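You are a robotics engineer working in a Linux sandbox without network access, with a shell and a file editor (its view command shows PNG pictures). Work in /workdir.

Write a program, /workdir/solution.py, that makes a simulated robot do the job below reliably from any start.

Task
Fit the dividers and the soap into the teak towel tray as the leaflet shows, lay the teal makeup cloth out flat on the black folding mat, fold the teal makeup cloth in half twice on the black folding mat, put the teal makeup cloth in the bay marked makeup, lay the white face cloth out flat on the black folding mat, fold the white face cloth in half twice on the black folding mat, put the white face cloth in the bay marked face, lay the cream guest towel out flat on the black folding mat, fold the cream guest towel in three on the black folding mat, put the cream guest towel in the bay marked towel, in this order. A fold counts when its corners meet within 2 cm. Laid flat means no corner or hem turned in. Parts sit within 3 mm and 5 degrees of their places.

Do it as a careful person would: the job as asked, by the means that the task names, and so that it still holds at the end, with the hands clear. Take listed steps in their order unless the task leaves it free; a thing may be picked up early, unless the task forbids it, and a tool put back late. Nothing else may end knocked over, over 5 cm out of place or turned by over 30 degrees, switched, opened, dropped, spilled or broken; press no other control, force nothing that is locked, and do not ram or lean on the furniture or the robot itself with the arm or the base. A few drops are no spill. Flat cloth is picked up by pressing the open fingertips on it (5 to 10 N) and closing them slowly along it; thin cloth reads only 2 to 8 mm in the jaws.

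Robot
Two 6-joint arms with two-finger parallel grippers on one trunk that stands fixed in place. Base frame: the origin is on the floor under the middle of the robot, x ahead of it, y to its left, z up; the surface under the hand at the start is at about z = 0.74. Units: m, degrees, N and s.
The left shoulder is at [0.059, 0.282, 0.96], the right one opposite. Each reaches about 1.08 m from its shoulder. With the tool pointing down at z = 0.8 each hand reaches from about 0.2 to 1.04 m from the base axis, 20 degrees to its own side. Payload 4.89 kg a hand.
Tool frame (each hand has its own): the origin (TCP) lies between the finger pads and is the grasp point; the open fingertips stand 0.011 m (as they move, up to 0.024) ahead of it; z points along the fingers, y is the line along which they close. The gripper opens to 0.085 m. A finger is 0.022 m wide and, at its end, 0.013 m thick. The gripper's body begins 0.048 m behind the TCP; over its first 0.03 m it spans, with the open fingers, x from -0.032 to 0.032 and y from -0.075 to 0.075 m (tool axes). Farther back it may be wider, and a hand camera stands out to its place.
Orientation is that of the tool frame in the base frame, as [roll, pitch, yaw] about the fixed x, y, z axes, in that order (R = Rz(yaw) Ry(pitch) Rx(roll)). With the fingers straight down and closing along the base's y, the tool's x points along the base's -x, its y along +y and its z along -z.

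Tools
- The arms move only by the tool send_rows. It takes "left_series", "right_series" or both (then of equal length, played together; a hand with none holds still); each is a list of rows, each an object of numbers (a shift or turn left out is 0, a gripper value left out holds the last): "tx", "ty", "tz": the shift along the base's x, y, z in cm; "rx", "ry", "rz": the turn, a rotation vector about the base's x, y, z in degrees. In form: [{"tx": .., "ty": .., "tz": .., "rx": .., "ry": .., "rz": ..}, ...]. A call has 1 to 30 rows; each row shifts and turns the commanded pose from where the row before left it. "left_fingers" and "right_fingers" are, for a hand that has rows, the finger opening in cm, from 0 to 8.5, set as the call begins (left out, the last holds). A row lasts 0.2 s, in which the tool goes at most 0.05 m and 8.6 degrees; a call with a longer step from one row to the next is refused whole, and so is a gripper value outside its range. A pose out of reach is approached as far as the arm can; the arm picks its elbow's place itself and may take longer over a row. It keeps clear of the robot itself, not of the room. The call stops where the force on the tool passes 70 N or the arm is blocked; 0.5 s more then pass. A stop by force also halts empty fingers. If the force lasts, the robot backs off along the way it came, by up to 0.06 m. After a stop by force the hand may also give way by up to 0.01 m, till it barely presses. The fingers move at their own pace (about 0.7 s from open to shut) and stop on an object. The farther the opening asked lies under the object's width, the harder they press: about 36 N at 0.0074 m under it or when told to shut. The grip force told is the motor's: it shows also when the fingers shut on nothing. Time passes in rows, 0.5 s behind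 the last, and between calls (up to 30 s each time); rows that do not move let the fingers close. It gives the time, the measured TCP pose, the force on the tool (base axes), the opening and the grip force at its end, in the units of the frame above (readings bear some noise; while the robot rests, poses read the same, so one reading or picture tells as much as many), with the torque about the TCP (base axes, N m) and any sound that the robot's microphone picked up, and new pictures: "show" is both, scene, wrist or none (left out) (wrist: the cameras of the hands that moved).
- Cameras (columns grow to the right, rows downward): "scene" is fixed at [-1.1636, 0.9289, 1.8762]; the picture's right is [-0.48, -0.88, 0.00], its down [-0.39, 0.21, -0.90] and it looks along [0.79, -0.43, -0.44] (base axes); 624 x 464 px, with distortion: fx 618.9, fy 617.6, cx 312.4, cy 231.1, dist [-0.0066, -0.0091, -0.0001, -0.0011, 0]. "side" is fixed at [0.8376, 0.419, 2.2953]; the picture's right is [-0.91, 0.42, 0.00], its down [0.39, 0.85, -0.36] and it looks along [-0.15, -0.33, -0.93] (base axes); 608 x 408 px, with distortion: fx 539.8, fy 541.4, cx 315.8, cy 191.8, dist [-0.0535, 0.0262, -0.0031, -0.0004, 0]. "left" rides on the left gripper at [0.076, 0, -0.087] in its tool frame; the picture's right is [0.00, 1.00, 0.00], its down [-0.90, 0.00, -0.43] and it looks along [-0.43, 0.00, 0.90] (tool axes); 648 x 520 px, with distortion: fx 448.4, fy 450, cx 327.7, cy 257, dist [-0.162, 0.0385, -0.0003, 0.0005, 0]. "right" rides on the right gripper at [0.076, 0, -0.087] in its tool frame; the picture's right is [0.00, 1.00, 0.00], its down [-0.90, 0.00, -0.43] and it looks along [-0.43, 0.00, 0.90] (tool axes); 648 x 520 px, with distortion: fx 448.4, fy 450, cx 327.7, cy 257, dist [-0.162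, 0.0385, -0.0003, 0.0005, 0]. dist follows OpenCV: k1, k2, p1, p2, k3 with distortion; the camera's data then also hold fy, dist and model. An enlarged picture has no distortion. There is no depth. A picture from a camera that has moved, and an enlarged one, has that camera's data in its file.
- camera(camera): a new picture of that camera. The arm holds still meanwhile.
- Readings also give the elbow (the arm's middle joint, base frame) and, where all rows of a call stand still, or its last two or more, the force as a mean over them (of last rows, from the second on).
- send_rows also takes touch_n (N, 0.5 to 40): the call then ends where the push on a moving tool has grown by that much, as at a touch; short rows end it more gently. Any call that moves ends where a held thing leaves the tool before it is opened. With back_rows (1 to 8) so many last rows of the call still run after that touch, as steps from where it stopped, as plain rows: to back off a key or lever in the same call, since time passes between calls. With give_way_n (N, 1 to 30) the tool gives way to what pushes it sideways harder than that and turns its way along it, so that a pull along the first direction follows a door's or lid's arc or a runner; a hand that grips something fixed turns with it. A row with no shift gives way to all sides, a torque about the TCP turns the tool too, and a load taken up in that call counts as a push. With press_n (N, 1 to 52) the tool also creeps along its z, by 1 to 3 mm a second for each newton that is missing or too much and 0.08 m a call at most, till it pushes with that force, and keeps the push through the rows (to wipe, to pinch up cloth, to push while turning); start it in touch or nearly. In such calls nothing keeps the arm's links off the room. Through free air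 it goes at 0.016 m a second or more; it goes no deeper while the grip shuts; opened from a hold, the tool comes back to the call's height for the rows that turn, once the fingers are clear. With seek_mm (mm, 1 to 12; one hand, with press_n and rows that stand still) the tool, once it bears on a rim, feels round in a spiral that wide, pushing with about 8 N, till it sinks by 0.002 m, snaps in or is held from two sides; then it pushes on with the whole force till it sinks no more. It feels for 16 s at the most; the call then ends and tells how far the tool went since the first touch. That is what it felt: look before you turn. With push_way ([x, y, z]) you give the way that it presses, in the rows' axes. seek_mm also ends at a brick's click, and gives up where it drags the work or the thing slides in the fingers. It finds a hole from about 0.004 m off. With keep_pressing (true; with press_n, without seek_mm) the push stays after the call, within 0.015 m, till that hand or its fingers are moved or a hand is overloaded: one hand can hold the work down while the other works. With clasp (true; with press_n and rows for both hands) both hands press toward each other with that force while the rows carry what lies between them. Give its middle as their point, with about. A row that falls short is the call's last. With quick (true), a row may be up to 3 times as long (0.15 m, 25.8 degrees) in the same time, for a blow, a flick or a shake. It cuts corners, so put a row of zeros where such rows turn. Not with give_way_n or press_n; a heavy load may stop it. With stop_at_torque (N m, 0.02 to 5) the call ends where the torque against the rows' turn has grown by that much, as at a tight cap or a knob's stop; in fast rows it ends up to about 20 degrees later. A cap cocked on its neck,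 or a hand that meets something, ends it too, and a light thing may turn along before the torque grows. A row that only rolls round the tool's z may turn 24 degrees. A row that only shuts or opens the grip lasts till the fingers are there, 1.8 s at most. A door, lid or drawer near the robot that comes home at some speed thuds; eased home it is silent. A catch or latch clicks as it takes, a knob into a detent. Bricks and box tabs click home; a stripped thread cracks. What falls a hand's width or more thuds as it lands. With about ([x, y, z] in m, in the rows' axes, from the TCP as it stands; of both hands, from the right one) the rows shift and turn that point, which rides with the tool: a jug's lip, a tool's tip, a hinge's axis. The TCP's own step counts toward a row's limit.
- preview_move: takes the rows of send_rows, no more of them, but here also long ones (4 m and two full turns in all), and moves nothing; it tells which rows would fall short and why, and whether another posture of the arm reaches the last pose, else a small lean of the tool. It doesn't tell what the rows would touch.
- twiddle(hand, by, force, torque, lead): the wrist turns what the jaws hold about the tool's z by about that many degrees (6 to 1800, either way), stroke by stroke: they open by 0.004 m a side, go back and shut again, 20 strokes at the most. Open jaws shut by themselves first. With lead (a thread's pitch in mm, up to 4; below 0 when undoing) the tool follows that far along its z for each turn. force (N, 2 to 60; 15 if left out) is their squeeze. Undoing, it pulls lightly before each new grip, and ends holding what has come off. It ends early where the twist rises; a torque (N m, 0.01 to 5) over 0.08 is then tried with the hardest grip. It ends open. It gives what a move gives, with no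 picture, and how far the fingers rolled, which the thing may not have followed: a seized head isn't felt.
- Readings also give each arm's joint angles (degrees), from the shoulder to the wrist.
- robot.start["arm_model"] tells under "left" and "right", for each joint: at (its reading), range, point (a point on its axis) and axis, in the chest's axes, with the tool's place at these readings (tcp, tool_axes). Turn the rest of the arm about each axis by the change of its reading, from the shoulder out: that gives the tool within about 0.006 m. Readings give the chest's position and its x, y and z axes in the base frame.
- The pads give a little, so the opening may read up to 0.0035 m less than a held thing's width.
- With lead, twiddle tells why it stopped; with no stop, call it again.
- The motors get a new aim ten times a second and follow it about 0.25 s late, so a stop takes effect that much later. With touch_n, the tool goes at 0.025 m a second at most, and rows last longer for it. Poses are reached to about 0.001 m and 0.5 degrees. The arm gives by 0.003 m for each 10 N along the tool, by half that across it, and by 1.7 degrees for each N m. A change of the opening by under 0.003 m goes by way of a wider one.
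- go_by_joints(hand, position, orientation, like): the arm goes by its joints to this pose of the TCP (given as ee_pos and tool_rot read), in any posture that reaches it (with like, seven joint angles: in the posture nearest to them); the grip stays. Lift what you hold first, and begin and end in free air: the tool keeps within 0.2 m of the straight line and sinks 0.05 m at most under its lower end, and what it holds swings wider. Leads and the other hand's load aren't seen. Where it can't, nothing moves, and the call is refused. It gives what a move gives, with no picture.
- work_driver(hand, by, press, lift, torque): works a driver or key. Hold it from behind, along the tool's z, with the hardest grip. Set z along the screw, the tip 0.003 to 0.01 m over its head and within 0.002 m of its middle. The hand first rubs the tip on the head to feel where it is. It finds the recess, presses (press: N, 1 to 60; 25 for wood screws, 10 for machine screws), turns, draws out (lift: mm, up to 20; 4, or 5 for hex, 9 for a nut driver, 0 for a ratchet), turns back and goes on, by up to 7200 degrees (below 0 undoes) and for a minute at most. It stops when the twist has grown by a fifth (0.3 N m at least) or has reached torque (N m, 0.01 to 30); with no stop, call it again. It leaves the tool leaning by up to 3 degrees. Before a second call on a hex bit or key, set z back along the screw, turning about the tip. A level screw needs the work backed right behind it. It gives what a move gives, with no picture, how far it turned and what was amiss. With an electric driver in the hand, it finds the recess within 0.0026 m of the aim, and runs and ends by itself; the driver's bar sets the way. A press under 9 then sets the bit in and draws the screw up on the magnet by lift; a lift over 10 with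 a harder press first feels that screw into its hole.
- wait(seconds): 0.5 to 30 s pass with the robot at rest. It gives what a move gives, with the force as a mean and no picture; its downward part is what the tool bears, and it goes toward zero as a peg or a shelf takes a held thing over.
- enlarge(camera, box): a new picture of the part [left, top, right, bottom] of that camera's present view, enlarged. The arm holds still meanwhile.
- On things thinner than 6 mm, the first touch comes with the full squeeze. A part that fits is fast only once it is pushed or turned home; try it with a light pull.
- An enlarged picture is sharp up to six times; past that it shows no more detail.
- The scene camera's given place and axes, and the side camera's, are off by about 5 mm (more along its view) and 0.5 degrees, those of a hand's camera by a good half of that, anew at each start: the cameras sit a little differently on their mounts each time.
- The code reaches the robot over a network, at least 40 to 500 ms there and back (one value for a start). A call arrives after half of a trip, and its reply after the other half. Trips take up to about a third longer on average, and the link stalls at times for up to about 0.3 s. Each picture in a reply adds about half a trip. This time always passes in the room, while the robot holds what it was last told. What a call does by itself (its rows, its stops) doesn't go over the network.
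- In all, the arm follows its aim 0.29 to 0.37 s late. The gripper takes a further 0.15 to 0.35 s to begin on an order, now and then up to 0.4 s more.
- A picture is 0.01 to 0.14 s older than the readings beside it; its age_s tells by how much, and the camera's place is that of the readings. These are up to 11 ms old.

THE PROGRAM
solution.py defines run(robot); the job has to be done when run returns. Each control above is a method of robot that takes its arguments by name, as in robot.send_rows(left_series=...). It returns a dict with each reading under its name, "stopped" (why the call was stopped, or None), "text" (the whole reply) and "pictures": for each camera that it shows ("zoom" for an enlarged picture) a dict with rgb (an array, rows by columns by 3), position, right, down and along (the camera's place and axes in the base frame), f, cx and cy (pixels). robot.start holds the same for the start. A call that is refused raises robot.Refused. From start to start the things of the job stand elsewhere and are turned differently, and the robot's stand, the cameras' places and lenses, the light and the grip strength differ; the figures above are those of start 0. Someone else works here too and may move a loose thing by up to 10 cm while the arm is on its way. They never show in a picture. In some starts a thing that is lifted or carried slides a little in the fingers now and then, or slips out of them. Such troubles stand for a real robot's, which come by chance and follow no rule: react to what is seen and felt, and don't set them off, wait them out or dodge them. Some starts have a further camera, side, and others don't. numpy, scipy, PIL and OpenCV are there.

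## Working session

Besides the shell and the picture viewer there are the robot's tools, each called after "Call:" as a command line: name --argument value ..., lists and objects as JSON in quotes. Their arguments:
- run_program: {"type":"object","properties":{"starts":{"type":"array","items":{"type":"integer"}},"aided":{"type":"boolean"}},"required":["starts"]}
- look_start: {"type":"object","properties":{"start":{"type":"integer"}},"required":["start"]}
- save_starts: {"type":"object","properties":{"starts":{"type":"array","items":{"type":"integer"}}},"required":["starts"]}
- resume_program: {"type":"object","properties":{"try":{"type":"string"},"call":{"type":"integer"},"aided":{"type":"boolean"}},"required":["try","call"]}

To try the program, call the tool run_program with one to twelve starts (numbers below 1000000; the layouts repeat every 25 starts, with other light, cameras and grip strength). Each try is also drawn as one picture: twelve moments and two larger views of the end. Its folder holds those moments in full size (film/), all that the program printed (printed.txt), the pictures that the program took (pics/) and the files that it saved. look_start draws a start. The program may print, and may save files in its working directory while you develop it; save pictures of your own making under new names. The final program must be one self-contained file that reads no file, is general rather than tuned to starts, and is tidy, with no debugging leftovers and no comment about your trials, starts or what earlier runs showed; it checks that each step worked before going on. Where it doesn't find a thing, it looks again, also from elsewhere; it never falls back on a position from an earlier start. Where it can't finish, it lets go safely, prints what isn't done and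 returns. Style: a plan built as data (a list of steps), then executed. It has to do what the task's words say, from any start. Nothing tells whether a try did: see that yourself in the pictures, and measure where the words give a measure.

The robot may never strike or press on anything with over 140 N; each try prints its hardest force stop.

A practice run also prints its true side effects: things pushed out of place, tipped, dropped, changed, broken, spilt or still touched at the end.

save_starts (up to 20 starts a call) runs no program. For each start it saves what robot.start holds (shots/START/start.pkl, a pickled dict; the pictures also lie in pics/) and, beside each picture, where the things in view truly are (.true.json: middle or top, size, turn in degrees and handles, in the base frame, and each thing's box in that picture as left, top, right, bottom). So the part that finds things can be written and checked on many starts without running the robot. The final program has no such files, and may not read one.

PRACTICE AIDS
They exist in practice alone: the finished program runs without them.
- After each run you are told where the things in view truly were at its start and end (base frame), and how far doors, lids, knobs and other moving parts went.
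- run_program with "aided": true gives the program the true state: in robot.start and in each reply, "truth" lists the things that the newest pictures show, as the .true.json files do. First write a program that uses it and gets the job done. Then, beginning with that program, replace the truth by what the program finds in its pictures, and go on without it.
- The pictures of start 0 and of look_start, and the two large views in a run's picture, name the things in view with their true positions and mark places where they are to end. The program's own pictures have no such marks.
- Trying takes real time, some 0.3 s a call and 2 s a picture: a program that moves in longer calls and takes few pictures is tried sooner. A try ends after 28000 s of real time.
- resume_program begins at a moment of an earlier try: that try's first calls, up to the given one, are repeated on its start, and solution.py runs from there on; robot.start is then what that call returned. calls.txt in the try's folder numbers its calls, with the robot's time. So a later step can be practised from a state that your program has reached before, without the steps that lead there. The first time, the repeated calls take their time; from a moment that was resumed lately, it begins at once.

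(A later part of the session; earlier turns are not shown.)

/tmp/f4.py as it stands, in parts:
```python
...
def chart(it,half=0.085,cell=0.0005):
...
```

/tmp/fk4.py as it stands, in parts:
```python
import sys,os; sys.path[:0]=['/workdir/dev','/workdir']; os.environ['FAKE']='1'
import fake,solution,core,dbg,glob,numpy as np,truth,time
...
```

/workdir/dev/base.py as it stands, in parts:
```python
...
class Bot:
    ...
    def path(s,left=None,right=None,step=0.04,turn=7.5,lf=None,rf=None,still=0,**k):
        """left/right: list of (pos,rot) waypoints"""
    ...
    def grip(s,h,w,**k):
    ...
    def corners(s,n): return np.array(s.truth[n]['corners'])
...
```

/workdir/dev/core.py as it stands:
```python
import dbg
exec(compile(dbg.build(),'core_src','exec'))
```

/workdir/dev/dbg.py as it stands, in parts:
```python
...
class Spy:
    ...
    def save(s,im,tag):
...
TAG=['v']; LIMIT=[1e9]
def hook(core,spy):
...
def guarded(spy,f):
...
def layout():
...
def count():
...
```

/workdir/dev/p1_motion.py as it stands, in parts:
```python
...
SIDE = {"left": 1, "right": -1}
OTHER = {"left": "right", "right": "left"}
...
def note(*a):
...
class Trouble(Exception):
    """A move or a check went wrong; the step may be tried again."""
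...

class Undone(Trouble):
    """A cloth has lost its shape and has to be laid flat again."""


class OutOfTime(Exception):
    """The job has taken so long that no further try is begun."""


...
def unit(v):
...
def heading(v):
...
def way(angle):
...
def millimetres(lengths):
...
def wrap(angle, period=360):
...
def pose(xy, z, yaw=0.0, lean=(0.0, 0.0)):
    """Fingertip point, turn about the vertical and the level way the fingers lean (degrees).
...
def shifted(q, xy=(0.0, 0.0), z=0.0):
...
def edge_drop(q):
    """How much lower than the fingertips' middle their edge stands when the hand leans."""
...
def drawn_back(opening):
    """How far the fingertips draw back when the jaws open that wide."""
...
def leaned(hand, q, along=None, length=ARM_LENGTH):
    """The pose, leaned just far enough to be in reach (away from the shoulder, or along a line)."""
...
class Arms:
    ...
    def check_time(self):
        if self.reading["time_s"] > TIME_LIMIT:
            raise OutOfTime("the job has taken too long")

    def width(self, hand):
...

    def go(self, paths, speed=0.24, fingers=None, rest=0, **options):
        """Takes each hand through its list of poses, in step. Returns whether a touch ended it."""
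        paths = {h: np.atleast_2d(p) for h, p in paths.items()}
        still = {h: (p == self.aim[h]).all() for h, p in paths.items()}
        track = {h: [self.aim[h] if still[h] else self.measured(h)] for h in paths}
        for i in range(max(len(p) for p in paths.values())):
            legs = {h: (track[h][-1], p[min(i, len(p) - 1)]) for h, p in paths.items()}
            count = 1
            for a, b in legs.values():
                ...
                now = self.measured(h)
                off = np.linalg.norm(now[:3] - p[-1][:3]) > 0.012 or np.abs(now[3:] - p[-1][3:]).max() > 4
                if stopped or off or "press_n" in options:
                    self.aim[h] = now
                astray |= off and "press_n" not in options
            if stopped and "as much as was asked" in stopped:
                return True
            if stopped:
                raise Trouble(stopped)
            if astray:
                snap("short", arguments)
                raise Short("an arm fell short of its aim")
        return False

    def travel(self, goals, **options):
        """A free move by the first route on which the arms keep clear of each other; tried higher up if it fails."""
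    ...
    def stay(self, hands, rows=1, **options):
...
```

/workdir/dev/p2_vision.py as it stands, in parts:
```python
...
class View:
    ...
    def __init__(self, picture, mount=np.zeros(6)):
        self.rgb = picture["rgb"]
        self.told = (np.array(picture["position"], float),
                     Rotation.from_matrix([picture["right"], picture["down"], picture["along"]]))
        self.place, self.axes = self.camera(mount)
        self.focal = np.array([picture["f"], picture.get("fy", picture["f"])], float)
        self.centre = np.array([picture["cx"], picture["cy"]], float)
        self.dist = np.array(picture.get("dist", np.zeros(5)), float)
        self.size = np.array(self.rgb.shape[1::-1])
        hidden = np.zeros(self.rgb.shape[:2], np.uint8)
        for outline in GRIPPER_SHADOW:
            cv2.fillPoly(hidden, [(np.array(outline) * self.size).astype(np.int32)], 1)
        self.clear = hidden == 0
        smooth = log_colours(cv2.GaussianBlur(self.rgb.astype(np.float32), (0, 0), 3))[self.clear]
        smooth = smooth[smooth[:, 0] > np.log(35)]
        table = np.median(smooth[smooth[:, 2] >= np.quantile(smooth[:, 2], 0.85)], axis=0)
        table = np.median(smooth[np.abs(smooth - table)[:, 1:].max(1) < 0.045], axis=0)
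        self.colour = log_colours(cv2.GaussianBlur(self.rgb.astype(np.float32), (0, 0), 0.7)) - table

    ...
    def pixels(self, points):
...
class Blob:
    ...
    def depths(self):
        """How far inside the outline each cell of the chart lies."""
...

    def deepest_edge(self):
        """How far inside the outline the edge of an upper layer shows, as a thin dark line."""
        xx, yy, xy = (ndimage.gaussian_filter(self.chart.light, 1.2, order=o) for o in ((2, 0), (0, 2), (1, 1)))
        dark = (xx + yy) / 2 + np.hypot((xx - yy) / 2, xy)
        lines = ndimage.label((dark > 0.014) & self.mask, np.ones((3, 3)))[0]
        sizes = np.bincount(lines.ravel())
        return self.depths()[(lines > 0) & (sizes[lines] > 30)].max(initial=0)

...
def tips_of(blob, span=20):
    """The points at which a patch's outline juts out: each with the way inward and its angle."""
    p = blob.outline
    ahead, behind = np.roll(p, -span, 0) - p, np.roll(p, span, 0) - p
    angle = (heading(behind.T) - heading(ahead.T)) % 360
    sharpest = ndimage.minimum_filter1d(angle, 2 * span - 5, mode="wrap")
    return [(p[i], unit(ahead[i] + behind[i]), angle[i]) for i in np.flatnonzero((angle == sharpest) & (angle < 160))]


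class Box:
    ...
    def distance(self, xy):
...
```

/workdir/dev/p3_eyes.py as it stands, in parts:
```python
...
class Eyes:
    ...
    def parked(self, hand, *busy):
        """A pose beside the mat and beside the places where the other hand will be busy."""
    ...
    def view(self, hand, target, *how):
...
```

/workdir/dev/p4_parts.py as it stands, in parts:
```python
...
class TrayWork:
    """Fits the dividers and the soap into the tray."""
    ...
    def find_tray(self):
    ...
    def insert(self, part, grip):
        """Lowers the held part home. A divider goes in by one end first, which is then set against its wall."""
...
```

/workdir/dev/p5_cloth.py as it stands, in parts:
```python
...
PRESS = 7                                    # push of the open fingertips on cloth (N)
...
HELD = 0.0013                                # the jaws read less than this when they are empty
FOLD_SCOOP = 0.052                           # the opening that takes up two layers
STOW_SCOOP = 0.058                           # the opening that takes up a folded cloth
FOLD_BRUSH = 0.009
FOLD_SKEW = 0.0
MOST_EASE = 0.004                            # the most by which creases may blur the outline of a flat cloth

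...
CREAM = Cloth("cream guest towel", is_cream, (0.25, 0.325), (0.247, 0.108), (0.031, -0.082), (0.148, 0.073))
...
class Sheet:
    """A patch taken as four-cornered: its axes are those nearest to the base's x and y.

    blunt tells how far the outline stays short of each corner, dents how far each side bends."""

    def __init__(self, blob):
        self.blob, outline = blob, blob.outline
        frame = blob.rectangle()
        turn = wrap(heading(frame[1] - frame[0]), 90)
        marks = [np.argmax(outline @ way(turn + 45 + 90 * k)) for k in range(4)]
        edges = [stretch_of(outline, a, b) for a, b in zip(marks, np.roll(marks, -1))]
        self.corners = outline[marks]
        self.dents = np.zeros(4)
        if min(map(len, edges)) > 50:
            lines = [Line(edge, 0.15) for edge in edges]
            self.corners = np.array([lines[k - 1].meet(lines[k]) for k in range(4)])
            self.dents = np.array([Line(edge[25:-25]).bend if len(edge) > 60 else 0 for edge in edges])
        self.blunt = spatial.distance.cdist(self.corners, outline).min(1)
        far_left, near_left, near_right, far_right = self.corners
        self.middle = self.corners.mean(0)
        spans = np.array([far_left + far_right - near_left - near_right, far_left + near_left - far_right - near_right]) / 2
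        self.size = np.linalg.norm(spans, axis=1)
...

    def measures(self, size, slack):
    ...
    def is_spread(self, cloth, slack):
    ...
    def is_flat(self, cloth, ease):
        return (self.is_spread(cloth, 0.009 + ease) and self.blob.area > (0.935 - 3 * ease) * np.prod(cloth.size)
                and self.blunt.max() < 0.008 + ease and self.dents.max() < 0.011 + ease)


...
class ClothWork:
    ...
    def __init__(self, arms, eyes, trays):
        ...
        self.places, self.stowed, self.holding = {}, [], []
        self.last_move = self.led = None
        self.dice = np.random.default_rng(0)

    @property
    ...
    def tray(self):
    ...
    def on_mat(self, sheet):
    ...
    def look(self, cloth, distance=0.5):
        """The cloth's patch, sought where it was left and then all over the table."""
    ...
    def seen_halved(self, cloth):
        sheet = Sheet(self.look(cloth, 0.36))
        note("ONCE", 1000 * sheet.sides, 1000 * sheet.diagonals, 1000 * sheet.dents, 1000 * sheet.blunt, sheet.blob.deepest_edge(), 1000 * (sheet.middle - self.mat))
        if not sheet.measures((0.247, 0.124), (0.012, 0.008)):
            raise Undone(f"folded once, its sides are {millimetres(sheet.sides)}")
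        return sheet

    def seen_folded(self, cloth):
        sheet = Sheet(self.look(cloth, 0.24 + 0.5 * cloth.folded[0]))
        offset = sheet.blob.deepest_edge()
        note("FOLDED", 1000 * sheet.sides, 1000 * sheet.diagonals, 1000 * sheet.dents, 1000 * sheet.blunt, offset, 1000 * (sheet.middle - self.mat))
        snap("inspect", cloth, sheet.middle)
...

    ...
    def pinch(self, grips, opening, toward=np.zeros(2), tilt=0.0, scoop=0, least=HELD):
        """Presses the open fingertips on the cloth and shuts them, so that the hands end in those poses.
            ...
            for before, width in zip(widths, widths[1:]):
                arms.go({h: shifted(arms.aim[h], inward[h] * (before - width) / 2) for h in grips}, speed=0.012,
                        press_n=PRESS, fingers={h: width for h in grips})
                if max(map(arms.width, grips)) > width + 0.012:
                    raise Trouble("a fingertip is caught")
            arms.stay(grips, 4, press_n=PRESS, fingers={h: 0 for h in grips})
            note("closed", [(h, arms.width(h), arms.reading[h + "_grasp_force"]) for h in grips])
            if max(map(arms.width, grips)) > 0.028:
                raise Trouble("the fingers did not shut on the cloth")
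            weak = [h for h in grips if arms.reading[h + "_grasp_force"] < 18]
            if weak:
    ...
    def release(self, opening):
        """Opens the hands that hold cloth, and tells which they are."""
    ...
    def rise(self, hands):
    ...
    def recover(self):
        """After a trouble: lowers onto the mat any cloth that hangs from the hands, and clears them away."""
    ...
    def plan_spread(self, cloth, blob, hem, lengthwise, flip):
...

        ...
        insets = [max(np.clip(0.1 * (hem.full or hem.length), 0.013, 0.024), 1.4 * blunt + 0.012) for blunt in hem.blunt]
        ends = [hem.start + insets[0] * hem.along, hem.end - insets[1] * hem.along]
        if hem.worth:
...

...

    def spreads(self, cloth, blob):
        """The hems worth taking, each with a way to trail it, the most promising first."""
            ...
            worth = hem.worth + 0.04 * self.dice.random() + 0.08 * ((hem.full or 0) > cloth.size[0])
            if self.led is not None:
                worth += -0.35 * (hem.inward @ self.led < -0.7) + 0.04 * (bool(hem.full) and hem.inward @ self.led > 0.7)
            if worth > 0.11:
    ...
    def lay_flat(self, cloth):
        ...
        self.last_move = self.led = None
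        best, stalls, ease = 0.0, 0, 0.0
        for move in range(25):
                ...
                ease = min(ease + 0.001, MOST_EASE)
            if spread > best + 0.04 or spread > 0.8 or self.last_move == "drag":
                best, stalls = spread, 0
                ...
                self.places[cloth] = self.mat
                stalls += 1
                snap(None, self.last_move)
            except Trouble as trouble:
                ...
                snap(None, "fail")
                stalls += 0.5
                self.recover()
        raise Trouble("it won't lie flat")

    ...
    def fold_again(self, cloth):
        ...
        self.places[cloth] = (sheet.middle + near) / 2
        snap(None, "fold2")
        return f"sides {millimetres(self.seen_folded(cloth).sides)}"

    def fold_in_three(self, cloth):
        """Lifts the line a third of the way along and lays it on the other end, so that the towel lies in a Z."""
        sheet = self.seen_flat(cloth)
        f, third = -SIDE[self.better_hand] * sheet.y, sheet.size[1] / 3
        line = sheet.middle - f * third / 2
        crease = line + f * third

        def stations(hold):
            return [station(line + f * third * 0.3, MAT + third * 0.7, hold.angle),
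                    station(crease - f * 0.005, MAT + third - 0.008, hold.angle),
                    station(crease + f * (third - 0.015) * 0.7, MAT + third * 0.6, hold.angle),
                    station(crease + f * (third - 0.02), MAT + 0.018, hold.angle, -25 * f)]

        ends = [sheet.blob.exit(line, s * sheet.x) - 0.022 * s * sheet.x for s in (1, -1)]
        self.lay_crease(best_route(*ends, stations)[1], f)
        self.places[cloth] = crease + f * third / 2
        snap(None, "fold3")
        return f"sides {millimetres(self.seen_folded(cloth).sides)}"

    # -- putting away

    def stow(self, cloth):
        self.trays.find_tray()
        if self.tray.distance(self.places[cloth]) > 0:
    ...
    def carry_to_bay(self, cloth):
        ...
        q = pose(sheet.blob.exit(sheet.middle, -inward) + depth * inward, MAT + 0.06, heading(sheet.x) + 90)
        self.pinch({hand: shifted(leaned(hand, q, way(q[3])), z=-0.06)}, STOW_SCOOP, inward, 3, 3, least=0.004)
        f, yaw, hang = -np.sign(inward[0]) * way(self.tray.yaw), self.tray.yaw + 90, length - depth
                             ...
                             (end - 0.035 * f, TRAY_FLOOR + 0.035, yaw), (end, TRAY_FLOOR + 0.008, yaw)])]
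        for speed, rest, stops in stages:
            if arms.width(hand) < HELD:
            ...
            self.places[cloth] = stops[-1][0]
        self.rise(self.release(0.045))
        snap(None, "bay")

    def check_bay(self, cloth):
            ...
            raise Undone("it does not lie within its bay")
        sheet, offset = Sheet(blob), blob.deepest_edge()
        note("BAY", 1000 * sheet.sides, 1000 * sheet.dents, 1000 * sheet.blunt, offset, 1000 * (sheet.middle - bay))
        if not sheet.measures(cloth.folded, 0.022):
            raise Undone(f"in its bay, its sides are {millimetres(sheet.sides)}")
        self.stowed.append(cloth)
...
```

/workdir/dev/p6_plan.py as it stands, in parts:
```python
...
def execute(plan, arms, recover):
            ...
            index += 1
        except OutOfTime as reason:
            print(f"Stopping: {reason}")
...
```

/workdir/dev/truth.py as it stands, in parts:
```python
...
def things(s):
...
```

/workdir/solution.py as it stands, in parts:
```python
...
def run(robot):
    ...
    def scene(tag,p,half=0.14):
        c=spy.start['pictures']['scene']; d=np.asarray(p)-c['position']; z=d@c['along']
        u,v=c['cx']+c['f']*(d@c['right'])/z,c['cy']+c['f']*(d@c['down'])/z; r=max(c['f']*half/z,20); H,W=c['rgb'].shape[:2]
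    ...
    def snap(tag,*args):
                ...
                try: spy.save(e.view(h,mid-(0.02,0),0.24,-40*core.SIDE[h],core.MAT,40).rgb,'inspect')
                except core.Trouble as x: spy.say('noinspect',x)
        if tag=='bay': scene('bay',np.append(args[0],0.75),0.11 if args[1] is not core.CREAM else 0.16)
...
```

View /workdir/v/a.png

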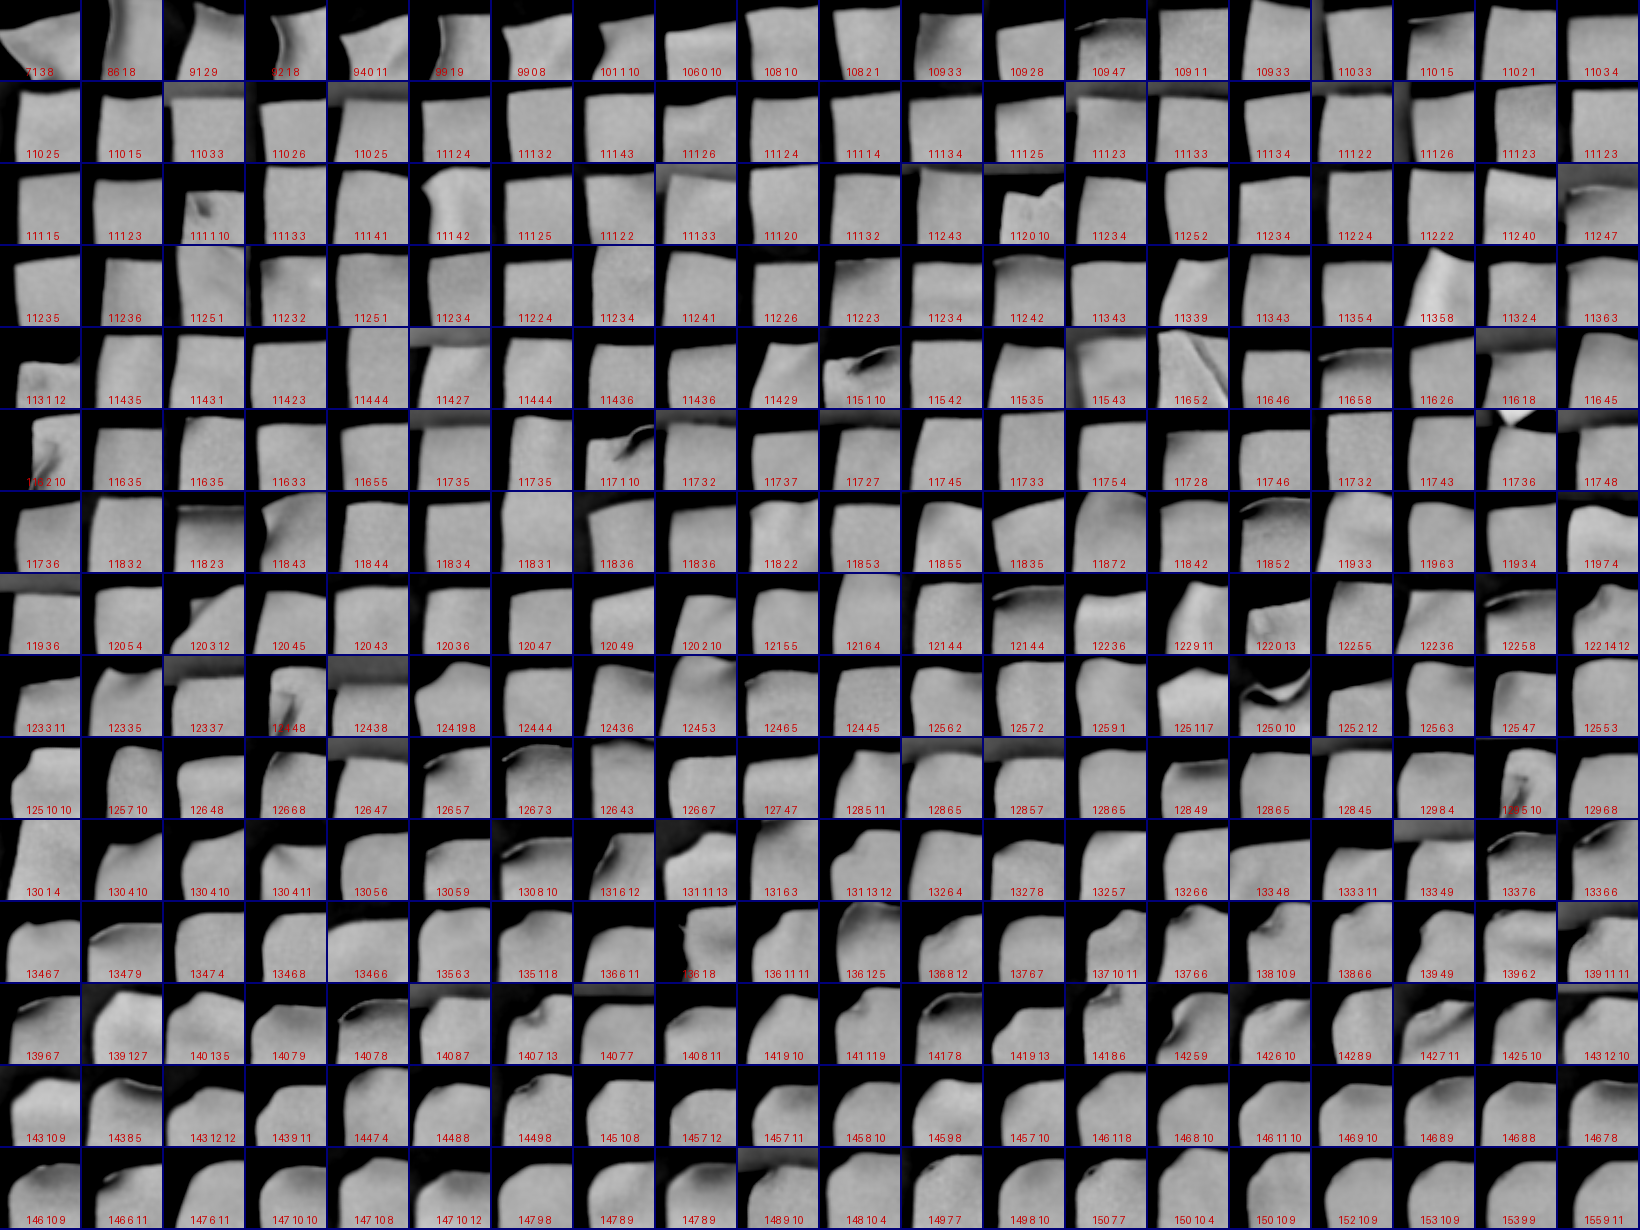

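```bash
cd /workdir; cp dev/p5_cloth.py dev/old_p5g.txt; python - <<'E'
import re
def sub(f,a,b,n=1):
    s=open(f).read(); assert s.count(a)>=1,(f,a); assert n==0 or s.count(a)==n,(f,a,s.count(a)); open(f,'w').write(s.replace(a,b))
P1,P2,P5,P6=('dev/'+x for x in('p1_motion.py','p2_vision.py','p5_cloth.py','p6_plan.py'))
sub(P1,'''class Undone(Trouble):''','''class Slipped(Trouble):
    """The robot felt what it held leave the fingers."""


class Undone(Trouble):''')
sub(P1,'''class OutOfTime(Exception):
    """The job has taken so long that no further try is begun."""''','''class Hopeless(Exception):
    """No further try is worth beginning."""''')
sub(P1,'raise OutOfTime(','raise Hopeless(')
sub(P6,'except OutOfTime as','except Hopeless as')
sub(P1,'''                raise Trouble(stopped)''','''                raise (Slipped if "left the tool" in stopped else Trouble)(stopped)''')
sub(P2,'''    def deepest_edge(self):
        """How far inside the outline the edge of an upper layer shows, as a thin dark line."""''','''    def deepest_edge(self, places, reach=0.042):
        """How far inside the outline, near those places, the edge of an upper layer shows as a thin dark line."""''')
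sub(P2,'''        return self.depths()[(lines > 0) & (sizes[lines] > 30)].max(initial=0)''','''        near = np.linalg.norm(self.chart.xy[..., None, :] - places, axis=-1).min(-1) < reach
        return self.depths()[near & (lines > 0) & (sizes[lines] > 30)].max(initial=0)

    def angles(self, span):
        """The outline's inner angle at each of its points, between the points so many millimetres to either side."""
        ahead, behind = (np.roll(self.outline, shift, 0) - self.outline for shift in (-span, span))
        return (heading(behind.T) - heading(ahead.T)) % 360''')
sub(P2,'''    p = blob.outline
    ahead, behind = np.roll(p, -span, 0) - p, np.roll(p, span, 0) - p
    angle = (heading(behind.T) - heading(ahead.T)) % 360
    sharpest = ndimage.minimum_filter1d(angle, 2 * span - 5, mode="wrap")
    return [(p[i], unit(ahead[i] + behind[i]), angle[i]) for i in np.flatnonzero((angle == sharpest) & (angle < 160))]''','''    p, angle = blob.outline, blob.angles(span)
    inward = np.roll(p, -span, 0) + np.roll(p, span, 0) - 2 * p
    sharpest = ndimage.minimum_filter1d(angle, 2 * span - 5, mode="wrap")
    return [(p[i], unit(inward[i]), angle[i]) for i in np.flatnonzero((angle == sharpest) & (angle < 160))]''')
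sub(P5,'''FOLD_SCOOP = 0.052   ''','''FOLD_SCOOP = 0.054   ''')
sub(P5,'''FOLD_BRUSH = 0.009
FOLD_SKEW = 0.0
''','''FOLD_BRUSH = 0.011
FOLD_SKEW = 0.0025
V = {}
''')
sub(P5,'''    blunt tells how far the outline stays short of each corner, dents how far each side bends."""''','''    blunt tells how far the outline stays short of each corner, tips how pointed it is there, dents how far each side bends."""''')
sub(P5,'''        self.blunt = spatial.distance.cdist(self.corners, outline).min(1)
''','''        gaps = spatial.distance.cdist(self.corners, outline)
        self.blunt = gaps.min(1)
        self.tips = ndimage.minimum_filter1d(blob.angles(9), 29, mode="wrap")[gaps.argmin(1)]
        self.turned = (self.tips > 133) & (self.blunt > 0.004) | (self.blunt > 0.0105)
''')
sub(P5,'''                and self.blunt.max() < 0.008 + ease and self.dents.max() < 0.011 + ease)
''','''                and self.blunt.max() < 0.013 and self.dents.max() < 0.011 + ease)


def overshoot(halved, folded):
    """How far the upper layers of a second fold reach past the lower ones, on the left and on the right.

    The outline shows it where they are too long, the place of the crease where they are too short."""
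    near = halved.corners[[1, 2]]
    beyond = (near - folded.corners[[1, 2]]) @ halved.x
    spare = (halved.corners[[0, 3]] + near - 2 * folded.corners[[0, 3]]) @ halved.x
    return np.where(beyond > 0.006, beyond, np.minimum(beyond, spare))
''')
sub(P5,'''1000 * sheet.blunt, sheet.blob.deepest_edge(), 1000''','''1000 * sheet.blunt, sheet.blob.deepest_edge(sheet.corners), 1000''')
sub(P5,'''        if not sheet.measures((0.247, 0.124), (0.012, 0.008)):''','''        if not sheet.measures((0.246, 0.123), (0.014, 0.009)):''')
sub(P5,'''        offset = sheet.blob.deepest_edge()
        note("FOLDED"''','''        offset = sheet.blob.deepest_edge(sheet.corners)
        note("FOLDED"''')
sub(P5,'''                arms.go({h: shifted(arms.aim[h], inward[h] * (before - width) / 2) for h in grips}, speed=0.012,
                        press_n=PRESS, fingers={h: width for h in grips})
                if max(map(arms.width, grips)) > width + 0.012:
                    raise Trouble("a fingertip is caught")
            arms.stay(grips, 4, press_n=PRESS, fingers={h: 0 for h in grips})
''','''                with contextlib.suppress(Slipped):
                    arms.go({h: shifted(arms.aim[h], inward[h] * (before - width) / 2) for h in grips}, speed=0.012,
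                            press_n=PRESS, fingers={h: width for h in grips})
                if any(arms.width(h) > width + 0.012 and arms.grip(h) > 10 for h in grips):
                    raise Trouble("a fingertip is caught")
            with contextlib.suppress(Slipped):
                arms.stay(grips, 4, press_n=PRESS, fingers={h: 0 for h in grips})
''')
sub(P5,'''if arms.reading[h + "_grasp_force"] < 18]''','''if arms.grip(h) < 18]''')
sub(P1,'''    def go(self, paths''','''    def grip(self, hand):
        return self.reading[hand + "_grasp_force"]

    def go(self, paths''')
# corner gestures, lay_flat
sub(P5,'''    def spreads(self, cloth, blob):''','''    def mend_corner(self, sheet, corner, under):
        arms, hand = self.arms, "left" if corner[1] > 0 else "right"
        inward = unit(sheet.middle - corner)

        def at(depth, height):
            q = leaned(hand, pose(corner + depth * inward, MAT + 0.05, -45 * SIDE[hand]))
            return shifted(q, z=height + edge_drop(q) - 0.05)

        first = 0.014 if under else 0.038
        note("mend", under, corner, at(first, 0)[4:])
        arms.travel({hand: at(first, 0.05), OTHER[hand]: self.eyes.parked(OTHER[hand], corner)}, fingers={hand: 0})
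        if under:
            arms.go({hand: at(first, 0.006)}, speed=0.1)
            arms.stay([hand], 3, press_n=5)
            q = arms.aim[hand]
            arms.go({hand: [shifted(q, 0.024 * inward), shifted(q, 0.0245 * inward), shifted(q, -0.003 * inward)]}, speed=0.03, press_n=5, rest=4)
        else:
            arms.go({hand: at(first, 0.0045)}, speed=0.1)
            arms.go({hand: at(0.003, 0.0045)}, speed=0.04)
            arms.stay([hand], 10, press_n=7)
        self.rise([hand])

    def spreads(self, cloth, blob):''')
sub(P5,'''            if self.led is not None:
                worth +=''','''            worth += 0.15 * sum(min(np.linalg.norm(end - p) for end in (hem.start, hem.end)) < 0.025 for p in self.turned)
            if self.led is not None:
                worth +=''')
sub(P5,'''        ends = [hem.start + insets[0]''','''        insets = [V.get("inset", i) if any(np.linalg.norm(end - p) < 0.025 for p in self.turned) else i for i, end in zip(insets, (hem.start, hem.end))]
        ends = [hem.start + insets[0]''')
sub(P5,'''        self.last_move = self.led = None
        self.dice''','''        self.last_move = self.led = None
        self.turned = []
        self.dice''')
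s=open(P5).read()
a=s.index('        best, stalls, ease = 0.0, 0, 0.0'); b=s.index('            if spread > best + 0.04')
s=s[:a]+'''        best, stalls, ease, failures, mends, gestures = 0.0, 0, 0.0, 0, 0, []
        for move in range(30):
            self.arms.check_time()
            blob = self.look(cloth)
            sheet, spread = Sheet(blob), blob.area / np.prod(cloth.size)
            note("STATE", self.last_move, round(spread, 3), 1000 * sheet.sides, 1000 * sheet.diagonals, 1000 * sheet.dents, 1000 * sheet.blunt, 1000 * (sheet.middle - self.mat), sheet.tips)
            flat = self.on_mat(sheet) and sheet.is_flat(cloth, ease)
            if flat and (not sheet.turned.any() or mends >= 7):
                return (f"{move} moves, sides {millimetres(sheet.sides)}, "
                        f"corners rounded by {millimetres(sheet.blunt)}, {100 * spread:.0f} % of its area")
            self.turned = []
            if sheet.is_spread(cloth, 0.016):
                ease = min(ease + 0.001, MOST_EASE)
                small = sheet.turned & (sheet.blunt < 0.014)
                self.turned = sheet.corners[small]
                mends += bool(small.any())
                if self.last_move != "mend":
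                    gestures = [True, False] if self.dice.random() < 0.5 else [False, True]
                    V["inset"] = [0.011, 0.024][self.dice.integers(2)]
                    gestures = gestures * int(self.dice.random() < 0.7)
                    target = np.argmax(small * sheet.tips)
                if gestures and small[target]:
                    snap("corner", sheet, target)
                    with contextlib.suppress(Trouble):
                        self.mend_corner(sheet, sheet.corners[target], gestures.pop())
                    snap("corner", sheet, target)
                    self.last_move = "mend"
                    snap(None, "mend")
                    continue
                note("TURNED", small, V["inset"])
'''+s[b:]
s=s.replace('''                stalls += 1
                snap(None, self.last_move)''','''                stalls, failures = stalls + 1, 0
                snap(None, self.last_move)''').replace('''                stalls += 0.5
                self.recover()
''','''                stalls, failures = stalls + 0.5, failures + 1
                self.recover()
                if failures >= 10:
                    raise Hopeless(f"the {cloth.name} can't be lifted")
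''')
s=s.replace('''        snap(None, "fold2")
        return f"sides {millimetres(self.seen_folded(cloth).sides)}"
''','''        snap(None, "fold2")
        for slides in range(3):
            folded = Sheet(self.look(cloth, 0.3))
            over = overshoot(sheet, folded)
            note("OVER", slides, 1000 * over, 1000 * folded.sides, 1000 * (folded.middle - self.mat))
            if slides == 2 or not 0.008 < np.abs(over).max() < 0.055 or not folded.measures(cloth.folded, 0.03):
                break
            self.slide_top(folded, over)
            snap(None, "slid")
        self.seen_folded(cloth)
        if np.abs(over).max() > 0.014:
            snap("reject", over)
        return f"ends {millimetres(over)} apart, sides {millimetres(folded.sides)}"

    def slide_top(self, folded, over):
        """Rolls the second crease along, by sliding the upper layers under two fingertips."""
        arms, hand = self.arms, self.better_hand
        place = folded.middle + folded.x * (0.03 if over.mean() > 0 else -0.015)
        q = leaned(hand, pose(place, MAT + 0.05, heading(folded.x)), folded.x)
        arms.travel({hand: q}, fingers={hand: 0.06})
        arms.go({hand: shifted(q, z=edge_drop(q) - drawn_back(0.06) - 0.042)}, speed=0.1)
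        arms.stay([hand], 4, press_n=3)
        turn = np.degrees((over[1] - over[0]) / folded.size[1])
        arms.go({hand: arms.aim[hand] + pose(over.mean() * folded.x, 0, turn)}, speed=0.02, rest=1, press_n=3)
        self.rise([hand])
''')
a=s.index('        self.pinch({hand: shifted(leaned(hand, q, way(q[3])), z=-0.06)}, STOW_SCOOP'); b=s.index('        for speed, rest, stops in stages')
s=s[:a]+'''        self.pinch({hand: shifted(leaned(hand, q, way(q[3])), z=-0.06)}, STOW_SCOOP, inward, 3, 3, least=0.0028)
        f, yaw, hang = -np.sign(inward[0]) * way(self.tray.yaw), self.tray.yaw + 90, length - depth + 0.01
        bay, high = self.tray.at(*cloth.bay), TRAY_RIM + hang + 0.025
        tail = bay - f * length / 2
        over, end = tail + 0.05 * f, tail + hang * f
        stages = [(0.12, 0, [(q[:2] + 0.3 * hang * inward, MAT + 0.7 * hang, q[3]), (q[:2] + 0.5 * hang * inward, high, q[3])]),
                  (0.16, 2, [((q[:2] + over) / 2, high, yaw), (over, high, yaw)]),
                  (0.08, 0, [(over, TRAY_FLOOR + hang + 0.014, yaw), (tail + 0.008 * f, TRAY_FLOOR + hang + 0.004, yaw),
                             (end - 0.035 * f, TRAY_FLOOR + 0.037, yaw), (end, TRAY_FLOOR + 0.011, yaw)])]
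'''+s[b:]
s=s.replace('''        self.rise(self.release(0.045))
        snap(None, "bay")''','''        self.rise(self.release(0.034))
        snap(None, "bay")''')
s=s.replace('''        sheet, offset = Sheet(blob), blob.deepest_edge()
''','''        sheet = Sheet(blob)
        offset = blob.deepest_edge(sheet.corners if cloth is CREAM else sheet.corners[1:3])
''').replace('''        if not sheet.measures(cloth.folded, 0.022):
            raise Undone(f"in its bay, its sides are {millimetres(sheet.sides)}")''','''        if not sheet.measures(cloth.folded - 0.008 * X, (0.022, 0.016)) or offset > 0.02:
            raise Undone(f"in its bay, its sides are {millimetres(sheet.sides)} and its layers {millimetres([offset])} apart")''')
open(P5,'w').write(s)
E
cp dev/driver.txt dev/driver022.txt
cat > dev/driver.txt <<'E'
import sys,os; sys.path.insert(0,'/workdir/dev')
import core,dbg,numpy as np,traceback
STARTS=[0,1,2,3,4,6,7,9,11,14,15,19]
VAR=[dict(FOLD_BRUSH=0.012),dict(FOLD_BRUSH=0.0105),dict(FOLD_BRUSH=0.008),dict(FOLD_BRUSH=0.0115),dict(FOLD_BRUSH=0.010)]
def run(robot):
    spy=dbg.Spy(robot); dbg.hook(core,spy); n=dbg.layout(); k=[2*STARTS.index(n) if n in STARTS else n]
    core.TIME_LIMIT=1300; S={}
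    def say(*a): print(*[str(x)[:60] for x in a]) if 'failed' in a[0] or 'Stop' in a[0] else 0; spy.say('P',*a)
    core.print=say
    def scene(tag,p,half=0.14):
        c=spy.start['pictures']['scene']; d=np.asarray(p)-c['position']; z=d@c['along']
        u,v=c['cx']+c['f']*(d@c['right'])/z,c['cy']+c['f']*(d@c['down'])/z; r=max(c['f']*half/z,20); H,W=c['rgb'].shape[:2]
        box=[int(max(0,u-r)),int(max(0,v-r*0.8)),int(min(W,u+r)),int(min(H,v+r*0.8))]
        try: spy.save(spy.enlarge(camera='scene',box=box)['pictures']['zoom']['rgb'],'Z'+tag)
        except Exception as x: spy.say('nozoom',repr(x)[:80])
    def snap(tag,*args):
        if tag is None: dbg.TAG[0]=args[0]; return
        if tag=='begin': S['a'],S['e'],S['t'],S['c']=args; S['c'].dice=np.random.default_rng(n); return
        if tag=='failed':
            if not isinstance(args[0],core.Trouble): spy.say('EXC',traceback.format_exc())
            return
        if os.environ.get('FAKE'): return
        e=S['e']
        if tag=='corner':
            sheet,j=args; p=sheet.corners[j]; h='left' if p[1]>0 else 'right'; out=core.unit(p-sheet.middle)
            yaw=core.wrap(core.heading(out)+90,180)
            try:
                v=e.view(h,p,0.2,yaw,core.MAT,45); u,w=v.pixels(np.append(p-0.012*out,core.MAT+0.004)).astype(int)
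                spy.save(np.ascontiguousarray(v.rgb[max(0,w-60):w+60,max(0,u-75):u+75]),'corner')
            except Exception as x: spy.say('noinspect',x)
        if tag=='inspect' and dbg.TAG[0]!='pick' and args[0] is not core.CREAM:
            h=S['c'].better_hand
            try: spy.save(e.view(h,args[1]-(0.02,0),0.24,-40*core.SIDE[h],core.MAT,40).rgb,'inspect')
            except core.Trouble as x: spy.say('noinspect',x)
    core.snap=snap
    W=core.ClothWork; half,lay,look=W.fold_in_half,W.lay_flat,W.look
    def fold(w,cloth):
        v=VAR[k[0]%len(VAR)]; k[0]+=1; core.__dict__.update(v); spy.say('VAR',v); dbg.TAG[0]='flat'; return half(w,cloth)
    def flat(w,cloth): dbg.TAG[0]='heap'; spy.say('CLOTH',cloth.name); return lay(w,cloth)
    def lk(w,*a): S['blob']=look(w,*a); return S['blob']
    W.fold_in_half,W.lay_flat,W.look=fold,flat,lk
    def lenient(f,bay=False):
        def g(w,cloth):
            try: return f(w,cloth)
            except core.Undone as x:
                spy.say('REJECT',x)
                if bay: w.stowed.append(cloth); return
                s=core.Sheet(S['blob'])
                if not s.measures(cloth.folded if f.__name__=='seen_folded' else (0.246,0.123),0.03): raise
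                return s
        return g
    W.seen_halved,W.seen_folded,W.check_bay=lenient(W.seen_halved),lenient(W.seen_folded),lenient(W.check_bay,True)
    plan=core.make_plan
    def mk(*a):
        p=plan(*a)
        return p[:4]+p[12:15]+p[4:12]+p[15:] if STARTS.index(n)%3==0 else p
    core.make_plan=mk
    fit=core.TrayWork.fit
    core.TrayWork.fit=lambda t,p: t.find_tray() if p is core.SOAP else fit(t,p)
    dbg.guarded(spy,lambda: core.run(spy))
E
cp dev/driver.txt solution.py; grep -n "cream\|CREAM" /tmp/fk4.py | head -3; python - <<'E'
import sys; sys.path.insert(0,'/workdir/dev')
import truth
T=truth.things(0)
for k,v in T.items(): print(k,{a:b for a,b in v.items() if a in('top','middle','size')})
E
```

```text
25:        half,off=(np.array([0.123,0.055]),np.array([0,side*0.108])) if cloth is core.CREAM else (np.array([0.062,0.062]),w.lane(0.03,0.06)-m-0.06*core.X)
26:    else: off=(w.lane(0.03,0.04)-m)*(0.3 if cloth is core.CREAM else 1); half=half-0.002; yaw/=2
long divider {'size': [0.357, 0.012, 0.046]}
short divider {'size': [0.157, 0.006, 0.046]}
green bath soap {'size': [0.072, 0.046, 0.03]}
teal makeup cloth {}
black folding mat {'top': [0.595, -0.07, 0.743], 'size': [0.38, 0.29]}
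bay marked makeup {'top': [0.729, -0.374, 0.746], 'size': [0.158, 0.176]}
white face cloth {}
bay marked face {'top': [0.547, -0.374, 0.746], 'size': [0.158, 0.176]}
cream guest towel {}
bay marked towel {'top': [0.669, -0.532, 0.746], 'size': [0.146, 0.296]}
teak towel tray {'size': [0.326, 0.374, 0.052]}
slotted beech block {'size': [0.028, 0.062, 0.02]}
```

```bash
cd /workdir; ls; ls dev; wc -l dev/p*.py dev/driver.txt; cat solution.py
```

```text
dev
pics
runs
shots
solution.py
start0
tools
v
__pycache__
base.py
core.py
dbg.py
driver.txt
driver017.txt
driver021.txt
driver022.txt
fake.py
looks.py
off.py
old_p2.txt
old_p4e.txt
old_p5.txt
old_p5b.txt
old_p5c.txt
old_p5d.txt
old_p5e.txt
old_p5f.txt
old_p5g.txt
p1_motion.py
p2_vision.py
p3_eyes.py
p4_parts.py
p5_cloth.py
p6_plan.py
replay.py
truth.py
vis.py
  335 dev/p1_motion.py
  331 dev/p2_vision.py
   71 dev/p3_eyes.py
  364 dev/p4_parts.py
  674 dev/p5_cloth.py
   55 dev/p6_plan.py
   60 dev/driver.txt
 1890 total
import sys,os; sys.path.insert(0,'/workdir/dev')
import core,dbg,numpy as np,traceback
STARTS=[0,1,2,3,4,6,7,9,11,14,15,19]
VAR=[dict(FOLD_BRUSH=0.012),dict(FOLD_BRUSH=0.0105),dict(FOLD_BRUSH=0.008),dict(FOLD_BRUSH=0.0115),dict(FOLD_BRUSH=0.010)]
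def run(robot):
    spy=dbg.Spy(robot); dbg.hook(core,spy); n=dbg.layout(); k=[2*STARTS.index(n) if n in STARTS else n]
    core.TIME_LIMIT=1300; S={}
    def say(*a): print(*[str(x)[:60] for x in a]) if 'failed' in a[0] or 'Stop' in a[0] else 0; spy.say('P',*a)
    core.print=say
    def scene(tag,p,half=0.14):
        c=spy.start['pictures']['scene']; d=np.asarray(p)-c['position']; z=d@c['along']
        u,v=c['cx']+c['f']*(d@c['right'])/z,c['cy']+c['f']*(d@c['down'])/z; r=max(c['f']*half/z,20); H,W=c['rgb'].shape[:2]
        box=[int(max(0,u-r)),int(max(0,v-r*0.8)),int(min(W,u+r)),int(min(H,v+r*0.8))]
        try: spy.save(spy.enlarge(camera='scene',box=box)['pictures']['zoom']['rgb'],'Z'+tag)
        except Exception as x: spy.say('nozoom',repr(x)[:80])
    def snap(tag,*args):
        if tag is None: dbg.TAG[0]=args[0]; return
        if tag=='begin': S['a'],S['e'],S['t'],S['c']=args; S['c'].dice=np.random.default_rng(n); return
        if tag=='failed':
            if not isinstance(args[0],core.Trouble): spy.say('EXC',traceback.format_exc())
            return
        if os.environ.get('FAKE'): return
        e=S['e']
        if tag=='corner':
            sheet,j=args; p=sheet.corners[j]; h='left' if p[1]>0 else 'right'; out=core.unit(p-sheet.middle)
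            yaw=core.wrap(core.heading(out)+90,180)
            try:
                v=e.view(h,p,0.2,yaw,core.MAT,45); u,w=v.pixels(np.append(p-0.012*out,core.MAT+0.004)).astype(int)
                spy.save(np.ascontiguousarray(v.rgb[max(0,w-60):w+60,max(0,u-75):u+75]),'corner')
            except Exception as x: spy.say('noinspect',x)
        if tag=='inspect' and dbg.TAG[0]!='pick' and args[0] is not core.CREAM:
            h=S['c'].better_hand
            try: spy.save(e.view(h,args[1]-(0.02,0),0.24,-40*core.SIDE[h],core.MAT,40).rgb,'inspect')
            except core.Trouble as x: spy.say('noinspect',x)
    core.snap=snap
    W=core.ClothWork; half,lay,look=W.fold_in_half,W.lay_flat,W.look
    def fold(w,cloth):
        v=VAR[k[0]%len(VAR)]; k[0]+=1; core.__dict__.update(v); spy.say('VAR',v); dbg.TAG[0]='flat'; return half(w,cloth)
    def flat(w,cloth): dbg.TAG[0]='heap'; spy.say('CLOTH',cloth.name); return lay(w,cloth)
    def lk(w,*a): S['blob']=look(w,*a); return S['blob']
    W.fold_in_half,W.lay_flat,W.look=fold,flat,lk
    def lenient(f,bay=False):
        def g(w,cloth):
            try: return f(w,cloth)
            except core.Undone as x:
                spy.say('REJECT',x)
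                if bay: w.stowed.append(cloth); return
                s=core.Sheet(S['blob'])
                if not s.measures(cloth.folded if f.__name__=='seen_folded' else (0.246,0.123),0.03): raise
                return s
        return g
    W.seen_halved,W.seen_folded,W.check_bay=lenient(W.seen_halved),lenient(W.seen_folded),lenient(W.check_bay,True)
    plan=core.make_plan
    def mk(*a):
        p=plan(*a)
        return p[:4]+p[12:15]+p[4:12]+p[15:] if STARTS.index(n)%3==0 else p
    core.make_plan=mk
    fit=core.TrayWork.fit
    core.TrayWork.fit=lambda t,p: t.find_tray() if p is core.SOAP else fit(t,p)
    dbg.guarded(spy,lambda: core.run(spy))
```

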